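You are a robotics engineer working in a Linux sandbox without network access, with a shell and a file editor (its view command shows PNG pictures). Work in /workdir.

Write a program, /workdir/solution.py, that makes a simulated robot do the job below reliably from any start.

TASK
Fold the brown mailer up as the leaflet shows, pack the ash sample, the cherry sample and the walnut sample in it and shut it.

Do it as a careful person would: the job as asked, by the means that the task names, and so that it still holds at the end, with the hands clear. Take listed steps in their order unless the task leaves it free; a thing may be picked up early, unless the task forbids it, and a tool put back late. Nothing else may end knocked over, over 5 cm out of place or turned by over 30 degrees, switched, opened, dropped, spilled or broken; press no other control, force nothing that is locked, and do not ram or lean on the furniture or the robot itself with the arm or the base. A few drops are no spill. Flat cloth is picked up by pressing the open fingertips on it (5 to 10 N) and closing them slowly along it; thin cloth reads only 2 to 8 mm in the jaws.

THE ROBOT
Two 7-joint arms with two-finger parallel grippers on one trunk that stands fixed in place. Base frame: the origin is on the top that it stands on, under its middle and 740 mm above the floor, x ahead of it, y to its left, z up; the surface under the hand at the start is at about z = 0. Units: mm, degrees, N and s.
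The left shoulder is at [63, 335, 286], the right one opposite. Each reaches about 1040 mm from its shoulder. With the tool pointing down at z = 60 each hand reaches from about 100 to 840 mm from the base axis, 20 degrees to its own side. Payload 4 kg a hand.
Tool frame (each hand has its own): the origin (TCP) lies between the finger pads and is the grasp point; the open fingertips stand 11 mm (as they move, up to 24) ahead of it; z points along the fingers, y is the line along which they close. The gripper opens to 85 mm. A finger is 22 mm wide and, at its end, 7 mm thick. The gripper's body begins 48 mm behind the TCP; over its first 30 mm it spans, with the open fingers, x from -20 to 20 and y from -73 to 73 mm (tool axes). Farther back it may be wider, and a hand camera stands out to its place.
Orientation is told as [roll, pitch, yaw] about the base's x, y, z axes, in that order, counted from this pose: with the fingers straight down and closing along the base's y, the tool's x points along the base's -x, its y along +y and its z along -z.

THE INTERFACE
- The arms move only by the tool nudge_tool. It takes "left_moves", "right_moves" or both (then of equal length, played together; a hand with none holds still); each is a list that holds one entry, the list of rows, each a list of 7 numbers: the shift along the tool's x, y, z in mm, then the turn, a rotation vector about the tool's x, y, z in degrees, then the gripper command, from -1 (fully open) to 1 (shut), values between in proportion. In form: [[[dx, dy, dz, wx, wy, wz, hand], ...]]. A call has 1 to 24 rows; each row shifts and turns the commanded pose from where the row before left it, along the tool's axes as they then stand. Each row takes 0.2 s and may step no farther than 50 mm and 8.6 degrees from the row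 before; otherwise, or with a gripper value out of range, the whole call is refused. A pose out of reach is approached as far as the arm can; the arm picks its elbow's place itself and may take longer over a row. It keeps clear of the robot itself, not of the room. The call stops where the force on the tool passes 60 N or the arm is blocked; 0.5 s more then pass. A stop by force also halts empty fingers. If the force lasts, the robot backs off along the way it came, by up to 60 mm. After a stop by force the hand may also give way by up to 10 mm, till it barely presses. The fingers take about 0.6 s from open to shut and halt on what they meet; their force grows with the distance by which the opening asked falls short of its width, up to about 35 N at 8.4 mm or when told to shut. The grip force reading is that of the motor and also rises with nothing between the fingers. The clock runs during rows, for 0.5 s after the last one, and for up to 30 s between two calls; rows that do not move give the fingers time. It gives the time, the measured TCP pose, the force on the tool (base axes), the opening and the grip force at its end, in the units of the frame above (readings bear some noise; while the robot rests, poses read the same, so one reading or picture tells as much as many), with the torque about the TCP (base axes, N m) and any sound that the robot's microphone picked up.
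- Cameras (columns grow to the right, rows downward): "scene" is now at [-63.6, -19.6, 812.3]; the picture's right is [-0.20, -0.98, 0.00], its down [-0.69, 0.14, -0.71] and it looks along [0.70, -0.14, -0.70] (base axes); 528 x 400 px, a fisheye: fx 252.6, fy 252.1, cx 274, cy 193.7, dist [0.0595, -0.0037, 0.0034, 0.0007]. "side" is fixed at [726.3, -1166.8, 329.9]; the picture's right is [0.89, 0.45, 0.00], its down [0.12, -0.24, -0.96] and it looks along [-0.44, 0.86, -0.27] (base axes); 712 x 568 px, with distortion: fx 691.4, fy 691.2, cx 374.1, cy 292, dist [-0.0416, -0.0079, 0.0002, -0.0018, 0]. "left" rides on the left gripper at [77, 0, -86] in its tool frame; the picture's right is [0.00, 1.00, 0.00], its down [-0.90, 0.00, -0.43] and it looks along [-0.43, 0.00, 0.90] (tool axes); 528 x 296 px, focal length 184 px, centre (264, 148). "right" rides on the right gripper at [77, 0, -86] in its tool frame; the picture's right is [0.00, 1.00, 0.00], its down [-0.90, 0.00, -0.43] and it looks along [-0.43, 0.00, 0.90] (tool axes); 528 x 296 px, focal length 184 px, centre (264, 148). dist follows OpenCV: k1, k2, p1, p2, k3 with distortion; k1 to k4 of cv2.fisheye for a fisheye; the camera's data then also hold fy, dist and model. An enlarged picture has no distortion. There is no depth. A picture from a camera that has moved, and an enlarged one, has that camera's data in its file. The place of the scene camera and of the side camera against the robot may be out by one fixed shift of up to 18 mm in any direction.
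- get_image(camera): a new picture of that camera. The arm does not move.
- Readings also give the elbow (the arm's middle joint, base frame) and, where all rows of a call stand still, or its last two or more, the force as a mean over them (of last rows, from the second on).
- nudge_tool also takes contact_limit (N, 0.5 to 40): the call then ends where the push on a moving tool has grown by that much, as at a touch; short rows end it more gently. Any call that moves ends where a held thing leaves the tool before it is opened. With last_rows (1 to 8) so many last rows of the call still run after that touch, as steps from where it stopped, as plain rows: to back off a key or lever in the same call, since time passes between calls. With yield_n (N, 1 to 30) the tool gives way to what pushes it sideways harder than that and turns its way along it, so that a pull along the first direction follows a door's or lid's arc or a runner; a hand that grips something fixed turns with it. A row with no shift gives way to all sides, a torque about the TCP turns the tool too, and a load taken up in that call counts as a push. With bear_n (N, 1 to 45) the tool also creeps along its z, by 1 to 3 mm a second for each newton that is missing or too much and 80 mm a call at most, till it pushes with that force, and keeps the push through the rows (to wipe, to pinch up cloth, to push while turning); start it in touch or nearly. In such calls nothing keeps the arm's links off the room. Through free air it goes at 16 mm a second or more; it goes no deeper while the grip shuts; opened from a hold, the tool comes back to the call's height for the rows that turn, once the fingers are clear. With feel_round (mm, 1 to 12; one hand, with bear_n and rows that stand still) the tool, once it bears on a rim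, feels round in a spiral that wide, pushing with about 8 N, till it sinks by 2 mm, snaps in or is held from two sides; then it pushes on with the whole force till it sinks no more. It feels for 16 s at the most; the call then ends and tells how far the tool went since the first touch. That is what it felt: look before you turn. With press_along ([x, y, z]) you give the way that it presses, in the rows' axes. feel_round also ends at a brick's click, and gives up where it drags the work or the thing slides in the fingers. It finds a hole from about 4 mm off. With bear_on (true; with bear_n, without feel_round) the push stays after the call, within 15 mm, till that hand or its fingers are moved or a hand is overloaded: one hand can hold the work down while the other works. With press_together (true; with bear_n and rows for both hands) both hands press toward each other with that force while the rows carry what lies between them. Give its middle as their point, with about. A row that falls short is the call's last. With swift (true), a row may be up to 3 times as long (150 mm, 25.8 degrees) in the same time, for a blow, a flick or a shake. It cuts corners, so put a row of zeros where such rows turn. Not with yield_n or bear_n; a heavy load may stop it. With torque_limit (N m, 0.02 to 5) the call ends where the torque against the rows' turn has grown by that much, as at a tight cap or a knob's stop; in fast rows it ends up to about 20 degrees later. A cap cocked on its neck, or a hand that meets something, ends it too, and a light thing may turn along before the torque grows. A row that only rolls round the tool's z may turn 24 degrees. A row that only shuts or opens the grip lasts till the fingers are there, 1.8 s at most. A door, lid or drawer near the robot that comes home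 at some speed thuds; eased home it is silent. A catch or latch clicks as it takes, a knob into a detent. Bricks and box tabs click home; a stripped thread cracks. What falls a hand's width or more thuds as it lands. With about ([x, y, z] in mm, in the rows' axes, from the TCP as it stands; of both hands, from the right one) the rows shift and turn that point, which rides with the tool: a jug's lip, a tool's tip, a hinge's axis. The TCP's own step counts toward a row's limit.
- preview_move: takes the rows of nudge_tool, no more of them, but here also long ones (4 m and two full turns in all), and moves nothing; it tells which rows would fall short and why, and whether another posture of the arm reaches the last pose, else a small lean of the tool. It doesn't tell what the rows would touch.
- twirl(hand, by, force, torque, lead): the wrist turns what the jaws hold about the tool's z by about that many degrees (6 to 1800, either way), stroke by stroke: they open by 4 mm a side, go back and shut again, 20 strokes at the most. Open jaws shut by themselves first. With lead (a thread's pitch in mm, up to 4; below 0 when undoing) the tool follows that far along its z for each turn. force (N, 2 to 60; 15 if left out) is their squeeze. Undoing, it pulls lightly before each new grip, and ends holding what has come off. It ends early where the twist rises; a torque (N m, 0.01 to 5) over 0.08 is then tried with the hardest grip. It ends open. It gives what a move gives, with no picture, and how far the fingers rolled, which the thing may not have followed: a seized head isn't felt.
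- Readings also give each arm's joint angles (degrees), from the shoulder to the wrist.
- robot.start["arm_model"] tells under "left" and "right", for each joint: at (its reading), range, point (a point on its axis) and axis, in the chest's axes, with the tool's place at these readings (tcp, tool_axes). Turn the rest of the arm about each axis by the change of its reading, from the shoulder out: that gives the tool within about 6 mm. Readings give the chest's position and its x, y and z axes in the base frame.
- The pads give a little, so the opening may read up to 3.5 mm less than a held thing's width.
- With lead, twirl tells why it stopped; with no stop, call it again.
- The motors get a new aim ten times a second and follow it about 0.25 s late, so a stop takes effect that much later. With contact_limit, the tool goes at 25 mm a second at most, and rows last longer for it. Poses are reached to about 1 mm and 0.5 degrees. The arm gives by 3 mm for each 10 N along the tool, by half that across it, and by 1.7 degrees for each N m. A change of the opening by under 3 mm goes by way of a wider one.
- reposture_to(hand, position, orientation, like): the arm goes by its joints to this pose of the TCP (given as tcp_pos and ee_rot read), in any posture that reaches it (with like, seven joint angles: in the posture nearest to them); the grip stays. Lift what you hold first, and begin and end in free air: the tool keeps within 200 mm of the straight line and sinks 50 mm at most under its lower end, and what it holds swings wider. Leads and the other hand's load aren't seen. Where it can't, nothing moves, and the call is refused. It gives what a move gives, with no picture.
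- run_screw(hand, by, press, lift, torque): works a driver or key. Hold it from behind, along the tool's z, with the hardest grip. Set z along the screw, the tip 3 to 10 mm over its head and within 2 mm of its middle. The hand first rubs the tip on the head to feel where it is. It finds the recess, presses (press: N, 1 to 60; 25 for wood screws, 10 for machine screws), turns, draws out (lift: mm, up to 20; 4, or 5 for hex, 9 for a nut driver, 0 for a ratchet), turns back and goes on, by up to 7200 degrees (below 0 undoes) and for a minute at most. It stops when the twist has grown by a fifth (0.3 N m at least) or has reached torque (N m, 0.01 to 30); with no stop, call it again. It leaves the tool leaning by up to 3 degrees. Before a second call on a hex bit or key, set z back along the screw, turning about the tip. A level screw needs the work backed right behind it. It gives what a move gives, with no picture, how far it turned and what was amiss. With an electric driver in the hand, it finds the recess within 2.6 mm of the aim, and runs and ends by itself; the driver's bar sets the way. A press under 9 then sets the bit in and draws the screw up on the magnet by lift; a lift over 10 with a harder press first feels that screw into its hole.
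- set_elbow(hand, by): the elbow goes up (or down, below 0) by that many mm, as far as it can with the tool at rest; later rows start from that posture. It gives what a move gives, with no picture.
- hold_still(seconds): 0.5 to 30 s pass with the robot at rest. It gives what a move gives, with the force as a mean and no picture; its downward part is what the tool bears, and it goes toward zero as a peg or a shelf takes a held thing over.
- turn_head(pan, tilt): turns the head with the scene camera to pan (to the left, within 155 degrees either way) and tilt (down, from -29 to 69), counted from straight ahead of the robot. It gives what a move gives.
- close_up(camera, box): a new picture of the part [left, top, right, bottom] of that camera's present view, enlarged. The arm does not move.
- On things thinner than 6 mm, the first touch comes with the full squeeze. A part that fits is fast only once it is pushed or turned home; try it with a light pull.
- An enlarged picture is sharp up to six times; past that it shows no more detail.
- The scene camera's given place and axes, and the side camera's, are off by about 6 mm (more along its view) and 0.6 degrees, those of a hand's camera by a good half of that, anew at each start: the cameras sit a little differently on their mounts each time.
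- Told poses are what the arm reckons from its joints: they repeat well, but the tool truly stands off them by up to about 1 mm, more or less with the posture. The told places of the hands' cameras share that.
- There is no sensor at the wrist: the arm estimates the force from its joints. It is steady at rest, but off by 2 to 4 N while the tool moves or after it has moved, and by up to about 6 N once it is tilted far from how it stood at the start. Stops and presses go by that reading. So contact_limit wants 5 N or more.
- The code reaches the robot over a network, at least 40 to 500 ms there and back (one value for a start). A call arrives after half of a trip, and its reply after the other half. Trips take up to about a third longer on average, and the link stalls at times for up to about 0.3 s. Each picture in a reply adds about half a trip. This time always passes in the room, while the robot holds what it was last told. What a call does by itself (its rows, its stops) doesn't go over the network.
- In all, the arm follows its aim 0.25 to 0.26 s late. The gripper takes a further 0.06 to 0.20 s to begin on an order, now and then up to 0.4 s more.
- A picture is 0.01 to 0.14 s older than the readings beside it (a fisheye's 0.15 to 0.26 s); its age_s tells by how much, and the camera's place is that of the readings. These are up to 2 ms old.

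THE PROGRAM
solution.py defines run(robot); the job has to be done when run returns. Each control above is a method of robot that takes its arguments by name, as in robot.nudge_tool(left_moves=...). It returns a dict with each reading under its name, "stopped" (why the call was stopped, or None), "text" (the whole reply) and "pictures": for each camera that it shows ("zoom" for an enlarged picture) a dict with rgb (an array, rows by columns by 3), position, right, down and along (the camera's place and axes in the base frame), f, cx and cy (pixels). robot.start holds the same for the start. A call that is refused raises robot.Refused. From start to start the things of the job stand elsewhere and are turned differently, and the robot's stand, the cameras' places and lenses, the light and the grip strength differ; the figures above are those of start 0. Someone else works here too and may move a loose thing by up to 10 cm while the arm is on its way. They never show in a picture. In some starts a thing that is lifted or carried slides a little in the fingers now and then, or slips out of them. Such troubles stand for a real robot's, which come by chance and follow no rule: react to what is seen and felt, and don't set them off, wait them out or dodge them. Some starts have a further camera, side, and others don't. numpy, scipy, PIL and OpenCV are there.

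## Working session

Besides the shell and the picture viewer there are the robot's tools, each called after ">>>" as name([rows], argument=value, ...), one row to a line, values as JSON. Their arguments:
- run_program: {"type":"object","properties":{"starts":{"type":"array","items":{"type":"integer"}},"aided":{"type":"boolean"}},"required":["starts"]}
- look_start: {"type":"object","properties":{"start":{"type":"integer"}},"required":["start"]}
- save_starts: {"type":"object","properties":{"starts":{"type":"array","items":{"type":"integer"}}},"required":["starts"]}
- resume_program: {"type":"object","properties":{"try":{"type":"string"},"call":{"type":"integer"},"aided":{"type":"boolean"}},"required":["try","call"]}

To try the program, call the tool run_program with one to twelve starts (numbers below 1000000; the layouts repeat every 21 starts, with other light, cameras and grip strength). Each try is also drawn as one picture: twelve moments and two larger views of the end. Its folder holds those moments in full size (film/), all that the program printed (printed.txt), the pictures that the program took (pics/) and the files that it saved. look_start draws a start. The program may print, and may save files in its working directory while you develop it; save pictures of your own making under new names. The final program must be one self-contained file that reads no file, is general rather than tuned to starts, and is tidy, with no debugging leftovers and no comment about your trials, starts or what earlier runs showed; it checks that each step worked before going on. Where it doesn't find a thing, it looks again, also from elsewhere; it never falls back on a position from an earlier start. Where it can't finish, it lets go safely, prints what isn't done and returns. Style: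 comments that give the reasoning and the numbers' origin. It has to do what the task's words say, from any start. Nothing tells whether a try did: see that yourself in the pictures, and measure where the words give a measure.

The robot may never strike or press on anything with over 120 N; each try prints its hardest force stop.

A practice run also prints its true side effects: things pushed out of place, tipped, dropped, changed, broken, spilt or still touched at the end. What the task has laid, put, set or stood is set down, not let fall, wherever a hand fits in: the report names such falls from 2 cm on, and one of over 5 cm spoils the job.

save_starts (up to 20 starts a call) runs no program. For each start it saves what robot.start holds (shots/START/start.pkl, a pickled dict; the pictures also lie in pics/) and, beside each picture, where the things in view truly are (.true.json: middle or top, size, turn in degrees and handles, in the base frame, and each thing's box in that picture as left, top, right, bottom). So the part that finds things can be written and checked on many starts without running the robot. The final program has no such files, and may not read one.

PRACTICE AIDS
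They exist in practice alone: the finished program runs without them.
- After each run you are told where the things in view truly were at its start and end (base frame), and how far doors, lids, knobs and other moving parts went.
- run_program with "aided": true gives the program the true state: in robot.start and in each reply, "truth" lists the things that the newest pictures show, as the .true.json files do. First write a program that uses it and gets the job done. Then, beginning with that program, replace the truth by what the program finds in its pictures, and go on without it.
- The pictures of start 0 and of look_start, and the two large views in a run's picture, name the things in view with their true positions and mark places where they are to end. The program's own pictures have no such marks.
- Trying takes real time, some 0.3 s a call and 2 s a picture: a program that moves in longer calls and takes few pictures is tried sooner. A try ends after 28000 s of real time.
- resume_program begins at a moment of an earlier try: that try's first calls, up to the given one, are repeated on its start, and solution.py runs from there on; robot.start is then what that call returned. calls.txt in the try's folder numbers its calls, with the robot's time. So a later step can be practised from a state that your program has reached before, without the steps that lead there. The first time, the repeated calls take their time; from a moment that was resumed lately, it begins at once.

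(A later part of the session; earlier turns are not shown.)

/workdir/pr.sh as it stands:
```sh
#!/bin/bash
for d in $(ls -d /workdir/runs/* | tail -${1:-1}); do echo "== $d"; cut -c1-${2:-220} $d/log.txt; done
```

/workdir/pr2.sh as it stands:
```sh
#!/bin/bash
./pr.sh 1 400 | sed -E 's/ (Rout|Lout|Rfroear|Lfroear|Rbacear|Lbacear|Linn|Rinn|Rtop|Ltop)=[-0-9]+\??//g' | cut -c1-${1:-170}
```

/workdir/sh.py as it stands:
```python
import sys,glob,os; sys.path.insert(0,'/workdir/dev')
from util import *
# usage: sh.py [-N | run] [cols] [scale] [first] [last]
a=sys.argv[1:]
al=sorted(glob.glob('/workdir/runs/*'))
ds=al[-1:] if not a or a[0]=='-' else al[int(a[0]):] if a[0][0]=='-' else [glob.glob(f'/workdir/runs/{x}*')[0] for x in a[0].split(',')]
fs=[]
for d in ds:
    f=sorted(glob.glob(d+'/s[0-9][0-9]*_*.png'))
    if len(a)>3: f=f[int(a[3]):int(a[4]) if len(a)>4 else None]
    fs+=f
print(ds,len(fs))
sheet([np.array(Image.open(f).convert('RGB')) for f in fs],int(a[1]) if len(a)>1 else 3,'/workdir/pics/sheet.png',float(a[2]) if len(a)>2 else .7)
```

```bash
cd /workdir && cat dev/a_geom.py dev/b_arm.py dev/f_prim.py dev/h_model.py dev/z_dev.py dev/e22.py
```

```text
import math
import re

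import numpy as np
import cv2
from scipy.spatial.transform import Rotation

# ---------------------------------------------------------------- geometry

HANDS = ("left", "right")
UP = np.array([0., 0., 1.])
FINGERS_DOWN = np.diag([-1., 1., -1.])    # the tool's axes at [0, 0, 0]


def vec(*a):
    return np.array(a, float)


def unit(v):
    return np.asarray(v, float) / (np.linalg.norm(v) + 1e-12)


def cos(deg):
    return np.cos(np.radians(deg))


def sin(deg):
    return np.sin(np.radians(deg))


def wrap(deg):
    return (deg + 180) % 360 - 180


def heading(v):
    return np.degrees(np.arctan2(v[1], v[0]))


def toward(deg):
    return vec(cos(deg), sin(deg), 0)


def turn(axis, deg):
    return Rotation.from_rotvec(unit(axis) * np.radians(deg)).as_matrix()


def angle_between(R0, R1):
    return np.degrees(Rotation.from_matrix(R0.T @ R1).magnitude())


def tool(camera_side, lean_to=UP, lean=0):
    """Fingers down, camera toward `camera_side`; then the wrist is leant toward `lean_to`."""
    x = unit(camera_side)
    R = np.column_stack([x, np.cross(-UP, x), -UP])
    return turn(np.cross(UP, lean_to), lean) @ R if lean else R


class Frame:
    """A place and a heading on the table."""

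    def __init__(self, centre, yaw):
        self.c, self.yaw, self.M = vec(centre[0], centre[1], 0), float(wrap(yaw)), turn(UP, yaw)
        self.U, self.V = self.M.T[:2]

    def __call__(self, u, v, z=0):
        return self.c + self.M @ vec(u, v, z)

    def out(self, points):
        return self.c + np.asarray(points, float) @ self.M.T

    def local(self, points):
        return (np.asarray(points, float) - self.c) @ self.M


# The table runs obliquely past the robot: these point to its back and along it to the right.
BACK, ALONG = toward(45), toward(-45)


def st(back, along):
    return back * BACK + along * ALONG


# ---------------------------------------------------------------- the arms

# Shoulder, link lengths and joint senses are read off robot.start["arm_model"].
SHOULDER = {"left": vec(60, 330, 286), "right": vec(60, -330, 286)}
SENSE = {"left": vec(-1, 1, 1, 1, 1, 1, 1), "right": vec(1, 1, -1, 1, -1, 1, -1)}
RANGE = np.array([[-175, 175], [-126, 126], [-175, 175], [2, 145], [-175, 175], [-117, 117], [-175, 175]])
UPPER_ARM, FOREARM, WRIST_TO_TCP = 420.8, 314.4, 309.5
TIP = 23.8    # the shut fingertips stand this far ahead of the TCP


def arm_points(hand, p, R, swivel=0):
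    """Shoulder, elbow and wrist for a tool pose (swivel 0: elbow at its highest), or None."""
    S, W = SHOULDER[hand], p - WRIST_TO_TCP * R[:, 2]
    d = np.linalg.norm(W - S)
    if not 245 < d < UPPER_ARM + FOREARM - 1:    # 245: the elbow's limit of 145 degrees
        return None
    n = (W - S) / d
    along = (UPPER_ARM ** 2 - FOREARM ** 2 + d * d) / (2 * d)
    return S, S + along * n + np.sqrt(UPPER_ARM ** 2 - along ** 2) * (turn(n, swivel) @ unit(UP - n * n[2])), W


def joints(hand, p, R, swivel=0, flip=False):
    """Joint angles for a tool pose, or None where it is out of reach."""
    points = arm_points(hand, p, R, swivel)
    if points is None:
        return None
    S, E, W = points
    q, M = [], np.eye(3)
    for link, flipped in ((E - S, False), (W - E, False), (R[:, 2], flip)):
        d = M.T @ unit(link)
        roll, bend = heading(d), np.degrees(np.arccos(np.clip(d[2], -1, 1)))
        q += [roll + 180, -bend] if flipped else [roll, bend]
        M = M @ turn(UP, q[-2]) @ turn([0, 1, 0], q[-1])
    return wrap(vec(*q, heading(-M.T @ R[:, 0])) * SENSE[hand])


def spare(q):
    """Degrees left to the nearest joint limit."""
    return -99. if q is None else float(np.minimum(q - RANGE[:, 0], RANGE[:, 1] - q).min())


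class Trouble(Exception):
    """A step did not come out as it should."""


class Rig:
    """Moves the hands through poses given in the base frame, and checks that they got there."""

    def __init__(self, robot):
        self.robot, self.now, self.heard, self.carrying = robot, robot.start, 0, False
        self.aim = {h: self.pose(h) for h in HANDS}    # rows count from the commanded pose
        self.opening = {h: float(np.clip(self.width(h), 0, 85)) for h in HANDS}

    def pose(self, hand):
        R = Rotation.from_euler("xyz", self.now[hand + "_ee_rot"], degrees=True).as_matrix()
        return vec(*self.now[hand + "_tcp_pos"]), R @ FINGERS_DOWN

    def force(self, hand):
        return vec(*self.now[hand + "_wrist_force"])

    def width(self, hand):
        return self.now[hand + "_gripper_width"]

    def call(self, control, **arguments):
        reply = getattr(self.robot, control)(**arguments)
        if "left_tcp_pos" in reply:
            self.now = reply
        self.heard += reply["text"].count("click")
        return reply

    def rows(self, ways, step, swing):
        """Rows for one or both hands. A way is a list of (position, axes[, opening])."""
        rows, stage = {h: [] for h in ways}, []
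        state = {h: (*self.aim[h], self.opening[h]) for h in ways}
        for i in range(max(map(len, ways.values()))):
            goals, count = {}, 1
            for h, way in ways.items():
                p, R, *w = way[min(i, len(way) - 1)]
                goals[h] = (p, R, w[0] if w else state[h][2])
                count = max(count, np.linalg.norm(p - state[h][0]) / step, angle_between(state[h][1], R) / swing)
            count = int(np.ceil(count - 1e-6))
            stage += [i] * count
            for h, (p, R, w) in goals.items():
                p0, axes, w0 = state[h]
                spin = Rotation.from_matrix(axes.T @ R).as_rotvec() / count
                for k in range(1, count + 1):
                    grip = np.clip(1 - (w0 + (w - w0) * k / count) / 42.5, -1, 1)
                    rows[h].append([float(x) for x in (*axes.T @ (p - p0) / count, *np.degrees(spin), grip)])
                    axes = axes @ Rotation.from_rotvec(spin).as_matrix()
                state[h] = (p, R, w)
        return rows, stage, state

    def move(self, ways, step=40, swing=8, rest=0, **options):
        """Plays the ways together. Returns True where a contact_limit ended the move."""
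        rows, stage, goal = self.rows(ways, step, swing)
        for h in rows:
            rows[h] += [[0.] * 6 + rows[h][-1][6:]] * rest
        for first in range(0, len(next(iter(rows.values()))), 24):
            reply = self.call("nudge_tool", **{h + "_moves": [r[first:first + 24]] for h, r in rows.items()}, **options)
            short = "out of reach" in reply["text"]
            if "left the tool" in (reply["stopped"] or "") and not self.carrying:
                # Card that gives way between the fingers is taken for a slip: go on from there.
                row = first + int(re.search(r"row (\d+)", reply["stopped"])[1])
                for h in ways:
                    self.aim[h], self.opening[h] = self.pose(h), 42.5 * (1 - rows[h][row - 1][6])
                done = stage[min(row, len(stage)) - 1]
                return self.move({h: way[min(done, len(way) - 1):] for h, way in ways.items()}, step, swing, rest, **options)
            if reply["stopped"] or short:
                for h in ways:
                    p = self.pose(h)[0]
                    if "as far along" in (reply["stopped"] or "") and len(ways[h]) == 1:
                        line = unit(goal[h][0] - self.aim[h][0])    # the aim stays on the rows' line
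                        self.aim[h] = (self.aim[h][0] + line * ((p - self.aim[h][0]) @ line), goal[h][1])
                    else:
                        self.aim[h] = self.pose(h)
                    self.opening[h] = goal[h][2]
                if "contact_limit" in options and not short:
                    return True
                raise Trouble("the %s hand stopped short: %s" % (" and ".join(ways), reply["stopped"] or "out of reach"))
        for h in ways:
            self.aim[h], self.opening[h] = goal[h][:2], goal[h][2]
        return False

    def to(self, hand, p, R=None, opening=None, **options):
        R = self.aim[hand][1] if R is None else R
        return self.move({hand: [(p, R, self.opening[hand] if opening is None else opening)]}, **options)

    def by(self, hand, shift, **options):
        return self.to(hand, self.aim[hand][0] + shift, **options)

    def grip(self, hand, opening):
        self.to(hand, self.aim[hand][0], opening=opening)

    def posture(self, hand, p, R, swivel=0, flips=(False, True)):
        """Goes by the joints, into the posture with the elbow up and the forearm least twisted."""
        like = max((joints(hand, p, R, swivel, flip) for flip in flips),
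                   key=lambda q: -999 if q is None else min(spare(q), 25) - abs(q[4]) / 10)
        if like is None:
            raise Trouble("a pose of the %s hand is out of reach" % hand)
        self.call("reposture_to", hand=hand, position=p.tolist(), like=like.tolist(),
                  orientation=Rotation.from_matrix(R @ FINGERS_DOWN).as_euler("xyz", degrees=True).tolist())
        there = self.pose(hand)
        if np.linalg.norm(there[0] - p) > 5 or angle_between(there[1], R) > 3:
            self.aim[hand] = there
            raise Trouble("the %s arm did not reach its posture" % hand)
        self.aim[hand] = (p, R)


# ---------------------------------------------------------------- folding: the single moves

# Corners of the two shut fingertips, from the middle of their end face (tool axes).
TIP_CORNERS = np.array([(a * x, b * y, z) for x, y, z in ((9, 6.5, 0), (11, 6.5, -3), (8, 12.6, -7))
                        for a in (1, -1) for b in (1, -1)])


def ahead(opening):
    """How far the tips stand ahead of the TCP: they swing on 57 mm links (11 open, 23.8 shut)."""
    return np.sqrt(57.15 ** 2 - (opening / 2 - 6.2) ** 2) - 33


def pad_at(P, out, camera_side, lean, opening):
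    """The pose that puts the end of the outer finger's pad at P; the fingers part along `out`."""
    R = tool(camera_side, out, lean)
    return P - R @ vec(0, np.sign(R[:, 1] @ out) * opening / 2, ahead(opening)), R, opening


class Crease:
    """A point on a crease, the way its panel lies when flat, and the way it rises."""

    def __init__(self, point, flat, rise=UP):
        self.point, self.flat, self.rise = point, flat, rise

    def way(self, angle):
        return self.flat * cos(angle) + self.rise * sin(angle)

    def push(self, angle, radius, R):
        """The pose in which the shut tips touch the panel's outer face."""
        normal = self.way(angle + 90)
        tip = self.point + radius * self.way(angle) - (1.5 + (TIP_CORNERS @ R.T @ normal).max()) * normal
        return tip - TIP * R[:, 2], R, 0

    def angle(self, p, R):
        """The panel's angle while the shut tips push it."""
        angles = np.arange(0, 180, .25)
        gaps = [abs((self.push(a, 0, R)[0] - p) @ self.way(a + 90)) for a in angles]
        return angles[np.argmin(gaps)]


def hold_down(rig, hand, P, R, over, force=30):
    """Presses the shut tips on the card at P, coming down from `over` mm above."""
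    p = tips_at(P, R)[0]
    rig.move({hand: [(p + over * UP, R, 0), (p + 12 * UP, R)]})
    rig.to(hand, p - 2 * UP, step=6)
    rig.call("nudge_tool", **{hand + "_moves": [[[0, 0, 0, 0, 0, 0, 1]] * 4]},
             bear_n=force, bear_on=True, press_along=(R.T @ -UP).tolist())


def lift_off(rig, hand, height, way=UP):
    rig.by(hand, 25 * way)
    rig.aim[hand] = rig.pose(hand)    # the press had shifted the aim
    rig.by(hand, (height - 25) * way)


def pry(rig, hand, crease, length, camera_side, angle, squeeze=10):
    """Lifts a flat panel by friction on its cut edge; no fingertip can get under it.
    It takes 5 N on the edge, that is 4.5 mm of the arm's give; 7 mm leaves a margin."""
    def at(r, z):    # leant by 6 degrees, the inner finger clears the card
        return pad_at(crease.point * [1, 1, 0] + crease.flat * r + z * UP, crease.flat, camera_side, 6, 50)

    def give(along):
        return (rig.pose(hand)[0] - rig.aim[hand][0]) @ along

    rig.move({hand: [at(length + 10, 45), at(length + 10, 6), at(length + 7, 2)]})
    r = length - squeeze
    rig.move({hand: [at(length + 5, -1.5), at(r, -1.5)]}, step=4)
    for _ in range(3):
        if give(crease.flat) > squeeze - 1.5:
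            break
        r -= squeeze - give(crease.flat)
        rig.move({hand: [at(r, -1.5)]}, step=4)
    shift = r + squeeze - length
    rig.say(f'edge give {give(crease.flat):.1f} shift {shift:.1f}', [hand]) #dev
    radius = lambda a: length - np.interp(a, (25, 60), (squeeze, 5))    # less squeeze as the pad comes to bear the panel
    rig.move({hand: [at(shift + radius(a) * cos(a), radius(a) * sin(a)) for a in np.arange(0, angle + 1, 5)]}, rest=5)
    rig.say(f'lifted give {give(crease.way(angle)):.1f}', [hand]) #dev
    top = (length + 4) * sin(angle)
    return at, top


def sweep(rig, hand, crease, radius, first, last, R, sink=0):
    """Pushes a panel round its crease and holds it there while the crease takes its set."""
    axes = R if callable(R) else lambda a: R

    def at(a):
        p, R, w = crease.push(a, radius, axes(min(a, last)))
        return p - sink * (a - first) / (last - first) * UP, R, w

    rig.move({hand: [at(a) for a in np.linspace(first, last, int((last - first) / 10) + 2)]}, step=20)
    aim = last
    for _ in range(3):    # the arm gives
        short = last - crease.angle(*rig.pose(hand))
        rig.say(f'short {short:.1f}', [hand]) #dev
        if short < 1.5 or aim > last + 15:
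            break
        aim += short
        rig.move({hand: [at(aim)]})
    rig.call("hold_still", seconds=9)
    return at
def panels():
    """{name: (parent, a point on its crease, the crease's axis, outline)}, all as they lie in the blank."""
    def band(half, near, far):
        return [(-half, near), (half, near), (half, far), (-half, far)]

    X, Y = vec(1, 0, 0), vec(0, 1, 0)
    tree = {"base": (None, (0, 0), X, band(103, -61.5, 61.5)),
            "front": ("base", (0, -61.5), -X, band(100, -61.5, -129.5)),
            "back": ("base", (0, 61.5), X, band(100, 61.5, 130.8)),
            "lid": ("back", (0, 130.8), X, band(91.3, 130.8, 250.4)),
            "tuck": ("lid", (0, 250.4), X, [(-89, 250.4), (89, 250.4), (89, 295), (84, 306), (72, 311.5),
                                            (-72, 311.5), (-84, 306), (-89, 295)])}
    ear = vec((100, 63.5), (153, 63.5), (157, 67), (157, 112), (133, 125), (100, 127.5))
    for side in (1, -1):
        for name, parent, outline in (
                ("front ear", "front", ear * [1, -1]), ("back ear", "back", ear),
                ("wing", "lid", [(91.3, 132), (110, 137), (125, 149), (140, 167), (152, 185), (152, 223), (91.3, 245)]),
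                ("outer", "base", [(103, -62), (172.2, -62), (172.2, 62), (103, 62)]),
                ("top", ("outer", side), [(172.2, -62), (179.4, -59), (179.4, 59), (172.2, 62)]),
                ("inner", ("top", side), [(179.4, -59), (245, -55), (245, 55), (179.4, 59)])):
            outline = np.multiply(outline, [side, 1])
            tree[name, side] = (parent, outline[0], -side * Y, outline)
    return {name: (parent, vec(*point, 1.5), axis, np.array([(*p, 1.5) for p in outline]))
            for name, (parent, point, axis, outline) in tree.items()}


PANELS = panels()


def folded(frame, angles):
    """{name: (R, t)} that take each panel from the blank to its place in the room."""
    places = {None: (frame.M, frame.c)}
    for name, (parent, point, axis, _) in PANELS.items():
        (R, t), bend = places[parent], turn(axis, angles.get(name, 0))
        places[name] = (R @ bend, t + R @ (point - bend @ point))
    del places[None]
    return places


import os, traceback, builtins
from PIL import Image
def variant():
    for k in range(100):
        try: os.close(os.open(f'/tmp/var_{RUNID}_{k}',os.O_CREAT|os.O_EXCL)); return k
        except FileExistsError: pass
def print(*a):
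    with open('log.txt','a') as f: f.write(' '.join(str(x) for x in a)+'\n')
def dproject(cam,P):
    d=np.asarray(P,float)-np.array(cam['position'])
    x=d@np.array(cam['right']); y=d@np.array(cam['down']); z=d@np.array(cam['along'])
    a,b=x/z,y/z
    if cam.get('model')=='fisheye':
        r=np.hypot(x,y)+1e-9; th=np.arctan2(r,z); k=cam['dist']
        td=th*(1+k[0]*th**2+k[1]*th**4+k[2]*th**6+k[3]*th**8)
        a,b=x/r*td,y/r*td
    return cam['cx']+cam['f']*a,cam['cy']+cam.get('fy',cam['f'])*b
class Dev(Rig):
    def __init__(s,robot):
        s.truth={}; s.n=0; s.cams={}; s.B=None; s.ncall=0
        super().__init__(robot); s.note(robot.start)
    def note(s,r):
        if r.get('truth'): s.fresh=[t['name'] for t in r['truth']]
        for t in (r.get('truth') or []): s.truth[t['name']]=t
    def call(s,control,**a):
        r=super().call(control,**a); s.note(r); s.ncall+=1
        if r.get('stopped') or 'out of reach' in r['text']: print('   STOP',control,r['text'][:260].replace('\n',' '))
        for l in r['text'].split('\n'):
            if any(w in l.lower() for w in('click','thud','sound','crack','hear')): print('   SOUND',l[:150])
        return r
    def say(s,tag,hands=HANDS,q=False):
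        f=lambda v:' '.join(f'{x:.1f}' for x in v)
        B=s.B or Frame((0,0),0)
        print(tag,f"#{s.ncall} t{s.now['clock']:.0f}",' | '.join(f"{h[0]} {f(B.local(s.pose(h)[0]))} F {f(s.force(h)@B.M)} w{s.width(h):.0f}"+(f" q{np.round(s.now[h+'_joint angles']).astype(int).tolist()}" if q else '') for h in hands))
    def save(s,c,tag):
        s.n+=1
        im=c['rgb'].copy(); cv2.putText(im,tag,(4,16),0,.55,(255,255,0),2)
        Image.fromarray(im).save(f's{s.n:02d}_{tag}.png')
        import pickle; pickle.dump(dict(cam={k:v for k,v in c.items() if k!='rgb'},poses={h:(*s.pose(h),s.width(h)) for h in HANDS},truth=dict(s.truth)),open(f's{s.n:02d}_{tag}.pkl','wb'))
    def pic(s,cam,tag=None):
        c=s.call('get_image',camera=cam)['pictures'][cam]
        if tag: s.save(c,tag)
        return c
    def look(s,tag,at=(0,0,60),half=260,cam='side'):
        if cam not in s.cams: s.cams[cam]=s.robot.start.get('pictures',{}).get(cam) or s.pic(cam)
        c=s.cams[cam]; P=s.B(*at)
        u,v=dproject(c,P); k=c['f']*half/np.linalg.norm(P-c['position'])
        H,W=c['rgb'].shape[:2]
        box=[int(max(0,u-k)),int(max(0,v-k*H/W)),int(min(W,u+k)),int(min(H,v+k*H/W))]
        z=s.call('close_up',camera=cam,box=box)['pictures']['zoom']
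        s.save(z,tag); s.angles(tag)
    def angles(s,tag=''):
        if 'brown mailer' not in s.truth: return
        ab=lambda n:''.join(w[0].upper() if w in('left','right') else w[:3] for w in n.split()[2:] if w not in('wall','flap'))
        m=s.truth['brown mailer']; d=s.B.local(vec(*m['centre']))
        print('  >',tag,' '.join(f"{ab(n)}={t['now']:.0f}"+('' if n in s.fresh else '?') for n,t in s.truth.items() if 'now' in t and abs(t['now'])>1.5),f"| box {d[0]:.0f} {d[1]:.0f} {d[2]:.0f} yaw {wrap(m['yaw']-s.B.yaw):.0f} tilt {m['tilt']}")
    def expect(s,skip=(),**a):
        if 'box' in a:
            s.B=a['box']
            if type(s.robot).__name__=='Mock': s.robot.setbox(a['box'])
        elif type(s.robot).__name__=='Mock': s.robot.expect(skip,a)
    def truebox(s,expect=None):
        if expect is not None:
            s.B=expect
            if type(s.robot).__name__=='Mock': s.robot.setbox(expect)
            s.look('box')
        t=s.truth['brown mailer']; s.B=Frame(t['centre'],t['yaw']); return s.B
def run(robot):
    try: main(Dev(robot))
    except Exception: print(traceback.format_exc()[-900:])
np.set_printoptions(precision=1,suppress=True)
import os
STATION2=Frame(st(22,557),119)
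S3=eval(os.environ.get('S3','(30,620,90)')); STATION3=Frame(st(*S3[:2]),S3[2])
W2=eval(os.environ.get('W2','(-35,535,42)')); W2=Frame(st(*W2[:2]),W2[2])
def tang(b,n,d):
    return d if type(b.robot).__name__=='Mock' else b.truth['brown mailer '+n]['now']
def lidang(b,d): return tang(b,'back wall',85)+tang(b,'lid',d)
def p0(b):
    B=b.truebox(STATION2); b.opening['left']=10; b.opening['right']=0
    lock_side(b,'left',B,1)
    b.move({'right':[(B(-60,-50,170),tool(-B.V))]})
    leave_wall(b,'left'); b.expect(); b.to('left',B(260,-40,170),tool(-B.V))
def p1(b):
    B=b.truebox(STATION2)
    b.to('right',B(-200,100,260),tool(-B.U,B.V,20))
    b.to('left',B(130,-60,170)); take_wall(b,'left',B,1); B=b.truebox(B); b.say('WING1',q=True)
    start_wing(b,'right',B,-1,lidang(b,-44)); B=b.truebox(B); wing(b,'right',B,-1,lidang(b,-44),0); b.say('q',q=True); B=b.truebox()
def p2(b):
    B=b.truebox(STATION2)
    leave_wall(b,'left'); b.to('left',B(200,-40,200),tool(-B.V))
    b.to('right',B(-190,-40,170),tool(-B.V)); take_wall(b,'right',B,-1); B=b.truebox(B)
    b.expect(list(PANELS)); slide(b,'right',B,W2); B=b.truebox(W2); b.expect()
    b.posture('left',B(160,130,290),tool(B.U,B.U+B.V,20),10); b.say('WING2',q=True); start_wing(b,'left',B,1,lidang(b,-10)); B=b.truebox(B)
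    B=wing(b,'left',B,1,lidang(b,-10),1); b.say('q',q=True); B=b.truebox(B)
    b.by('left',60*UP)
    b.expect(list(PANELS)); slide(b,'right',B,STATION3); B=b.truebox(STATION3); b.expect(); leave_wall(b,'right')
def p3(b):
    b.pic('scene'); B=b.truebox(STATION2); b.say('PACK',q=True)
    for name,u,depth in(('ash',57.5,11),('cherry',-57.5,11),('walnut',0,8)):
        t=b.truth[name+' sample']; pack(b,Frame(t['centre'],t['yaw']),B,u,depth)
    b.pic('right','packed'); B=b.truebox()
    for n in('ash','cherry','walnut'): print(n,B.local(b.truth[n+' sample']['centre']),wrap(b.truth[n+' sample']['yaw']-B.yaw))
def p4(b):
    B=b.truebox(STATION3)
    b.move({'right':[(B(-130,-60,330),tool(-B.V)),(B(-60,30,340),tool(-B.U))]})
    b.posture('left',B(200,-18,180),tool(-B.V,B.U,35),10); anchor(b,'left',B,1); B=b.truebox(B); b.say('TUCK')
    bend_tuck(b,'right',B,lidang(b,-10),tang(b,'tuck flap',26)); b.say('q',q=True); B=b.truebox()
def p5(b):
    B=b.truebox(STATION3)
    shut_lid(b,'right',B,lidang(b,-10)); b.say('q',q=True)
    lift_off(b,'left',70,unit(UP+B.U)); b.call('hold_still',seconds=5); b.look('end',at=(0,0,50),half=170)
def main(b):
    if type(b.robot).__name__=='Mock':
        B=b.truebox(STATION2); R=tool(-B.V,B.V,15); b.posture('left',B(99.4,32,50),R); b.grip('left',10); b.posture('right',B(-51,0,108),tool(-B.U)); b.grip('right',0)
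        b.expect(angles={'front':85,'back':85,'lid':-44,'tuck':26,**{(n,s):90 for n in('outer','top','inner','front ear','back ear') for s in(1,-1)}})
    for p in PHASES: p(b)
PHASES=[p0,p3,p1,p2,p4,p5] if 'DRY' in os.environ else [p5]
```

>>> resume_program(try="046_start17", call=319, aided=true)

```text
start 17: the program ran to its end; ended at 678 s after 31 calls; force stops 0; side effects: none; picture: runs/047_start17/film.png
truly, at the start (base frame, mm): brown mailer middle [282.0, -366.0, 2.0], turned -170.0 degrees; ash sample middle [453.0, -730.0, 8.0], turned 83.0 degrees; brown mailer inside top [282.0, -370.0, 3.0], turned -170.0 degrees; cherry sample middle [518.0, -658.0, 8.0], turned 145.0 degrees; walnut sample middle [663.0, -526.0, 8.0], turned -173.0 degrees; leaflet middle [531.0, -78.0, 133.0], turned -41.0 degrees; brown mailer left lid wing middle [432.0, -532.0, 2.0], turned to 0.0 degrees (shut 90.0, open 0.0); brown mailer left front ear middle [390.0, -249.0, 2.0], turned to -0.0 degrees (shut 90.0, open 0.0); brown mailer lid middle [316.0, -553.0, 2.0], turned to 0.0 degrees (shut 90.0, open 0.0); brown mailer left back ear middle [424.0, -436.0, 2.0], turned to 0.0 degrees (shut 90.0, open 0.0); brown mailer tuck flap middle [333.0, -642.0, 2.0], turned to -0.0 degrees (shut 90.0, open 0.0); brown mailer back wall middle [299.0, -460.0, 2.0], turned to -0.0 degrees (shut 90.0, open 0.0); brown mailer front wall middle [264.0, -272.0, 2.0], turned to 0.0 degrees (shut 90.0, open 0.0); brown mailer left outer wall middle [417.0, -341.0, 2.0], turned to 0.0 degrees (shut 90.0, open 0.0); brown mailer right lid wing middle [200.0, -575.0, 2.0], turned to 0.0 degrees (shut 90.0, open 0.0); brown mailer left wall top middle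 [455.0, -334.0, 2.0], turned to 0.0 degrees (shut 90.0, open 0.0)
truly, at the end (base frame, mm): brown mailer middle [462.0, -422.0, 2.0], turned 90.0 degrees; ash sample middle [453.0, -730.0, 8.0], turned 83.0 degrees; brown mailer inside top [458.0, -422.0, 3.0], turned 90.0 degrees; cherry sample middle [456.0, -485.0, 11.0], turned 179.0 degrees; walnut sample middle [456.0, -420.0, 11.0], turned 180.0 degrees; brown mailer right wall top middle [462.0, -322.0, 71.0], turned to 77.6 degrees (shut 90.0, open 0.0); brown mailer right outer wall middle [462.0, -319.0, 36.0], turned to 89.7 degrees (shut 90.0, open 0.0); brown mailer right front ear middle [499.0, -322.0, 37.0], turned to 89.5 degrees (shut 90.0, open 0.0); brown mailer right inner wall middle [462.0, -326.0, 38.0], turned to 101.7 degrees (shut 90.0, open 0.0); brown mailer right lid wing middle [455.0, -330.0, 42.0], turned to 89.4 degrees (shut 90.0, open 0.0); brown mailer lid middle [455.0, -422.0, 68.0], turned to 96.3 degrees (shut 90.0, open 0.0); brown mailer right back ear middle [426.0, -322.0, 37.0], turned to 89.5 degrees (shut 90.0, open 0.0); brown mailer tuck flap middle [518.0, -423.0, 35.0], turned to 82.7 degrees (shut 90.0, open 0.0); brown mailer front wall middle [526.0, -423.0, 36.0], turned to 85.0 degrees (shut 90.0, open 0.0); brown mailer left wall top middle [461.0, -523.0, 71.0], turned to 81.4 degrees (shut 90.0, open 0.0); brown mailer left lid wing middle [454.0, -514.0, 42.0], turned to 90.4 degrees (shut 90.0, open 0.0)
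truly, parts that move: brown mailer left lid wing turns from 90 (shut) to 0 (open) degrees: 0 at the start, -0.6 to 152.5 on the way, 90.4 at the end; brown mailer left front ear turns from 90 (shut) to 0 (open) degrees: -0 at the start, -0 to 89.9 on the way, 89.5 at the end; brown mailer lid turns from 90 (shut) to 0 (open) degrees: 0 at the start, -56.3 to 96.4 on the way, 96.3 at the end; brown mailer left back ear turns from 90 (shut) to 0 (open) degrees: 0 at the start, 0 to 89.9 on the way, 89.5 at the end; brown mailer tuck flap turns from 90 (shut) to 0 (open) degrees: -0 at the start, -0 to 102.1 on the way, 82.7 at the end; brown mailer back wall turns from 90 (shut) to 0 (open) degrees: -0 at the start, -0 to 86.3 on the way, 85.9 at the end; brown mailer front wall turns from 90 (shut) to 0 (open) degrees: 0 at the start, 0 to 85.1 on the way, 85 at the end; brown mailer left outer wall turns from 90 (shut) to 0 (open) degrees: 0 at the start, 0 to 90.3 on the way, 89.6 at the end
```

```bash
cd /workdir; ./pr2.sh; python3 sh.py - 4 .55
```

```text
== /workdir/runs/047_start17
  > box tuc=53 Rlidwin=89 fro=85 lid=-22 bac=86 Llidwin=90 | box -6 -1 2 yaw 0 tilt 0
behind #3 t625 r -14.6 180.2 214.9 F -0.2 -1.8 0.5 w85
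  > behind tuc=53 Rlidwin=89 fro=85 lid=-22 bac=86 Llidwin=90 | box 0 0 2 yaw 0 tilt 0
forward #5 t629 r -13.7 5.8 182.4 F -0.5 -1.3 2.6 w85
  > forward tuc=62 Rlidwin=89 fro=85 lid=35 bac=86? Llidwin=90 | box 0 0 2 yaw 0 tilt 0
curled #7 t632 r -13.8 -15.8 124.5 F 0.1 -3.4 3.0 w69
  > curled tuc=99 Rlidwin=89 fro=85 lid=57 bac=86? Llidwin=90 | box 0 0 2 yaw 0 tilt 0
entering #9 t634 r -13.7 -21.1 113.7 F 0.5 -3.5 3.1 w67
  > entering tuc=102 Rlidwin=89 fro=85 lid=64 bac=86? Llidwin=90 | box 0 0 2 yaw 0 tilt 0
entered #11 t637 r -13.9 -26.8 101.0 F 0.5 -4.8 1.4 w70
  > entered tuc=98 Rlidwin=89 fro=85 lid=72 bac=86? Llidwin=90 | box 0 0 2 yaw 0 tilt 0
in #13 t639 r -13.9 -26.3 97.2 F -1.4 0.2 3.5 w66
  > in tuc=92 Rlidwin=89 fro=85 lid=82 bac=86? Llidwin=90 | box -1 -0 2 yaw 0 tilt 0
pressed #15 t641 r -13.7 -36.3 82.1 F -0.2 -1.8 2.7 w85
  > pressed tuc=84 Rlidwin=89 fro=85 lid=95 bac=86? Llidwin=90 | box -1 -0 2 yaw 0 tilt 0
shut #18 t653 r -13.4 -36.0 121.7 F 2.4 -1.2 0.1 w85
  > shut tuc=84 Rlidwin=89 fro=85 lid=95 bac=86? Llidwin=90 | box -1 -0 2 yaw 0 tilt 0
pressed2 #22 t657 r -13.7 -41.4 90.6 F 0.6 1.0 12.7 w0
  > pressed2 tuc=83 Rlidwin=89 fro=85 lid=96 bac=86? Llidwin=90? | box -1 -0 2 yaw 0 tilt 0
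shut2 #26 t669 r -13.8 -41.2 165.1 F 0.1 -1.1 -0.2 w0
  > shut2 tuc=83 Rlidwin=89 fro=85 lid=96 bac=86 Llidwin=90? | box -2 -1 2 yaw 0 tilt 0
q #27 t669 l 114.9 -18.6 90.3 F 4.3 0.6 23.6 w0 q[53, 57, 11, 67, -56, 39, -10] | r -13.8 -41.2 165.1 F 0.1 -1.1 -0.2 w0 q[-6, 28, 12, 97, -7, 55, -69]
  > end tuc=83 Rlidwin=89 fro=85 lid=96 bac=86? Llidwin=90 | box 1 -1 2 yaw 0 tilt 0
['/workdir/runs/047_start17'] 12
```

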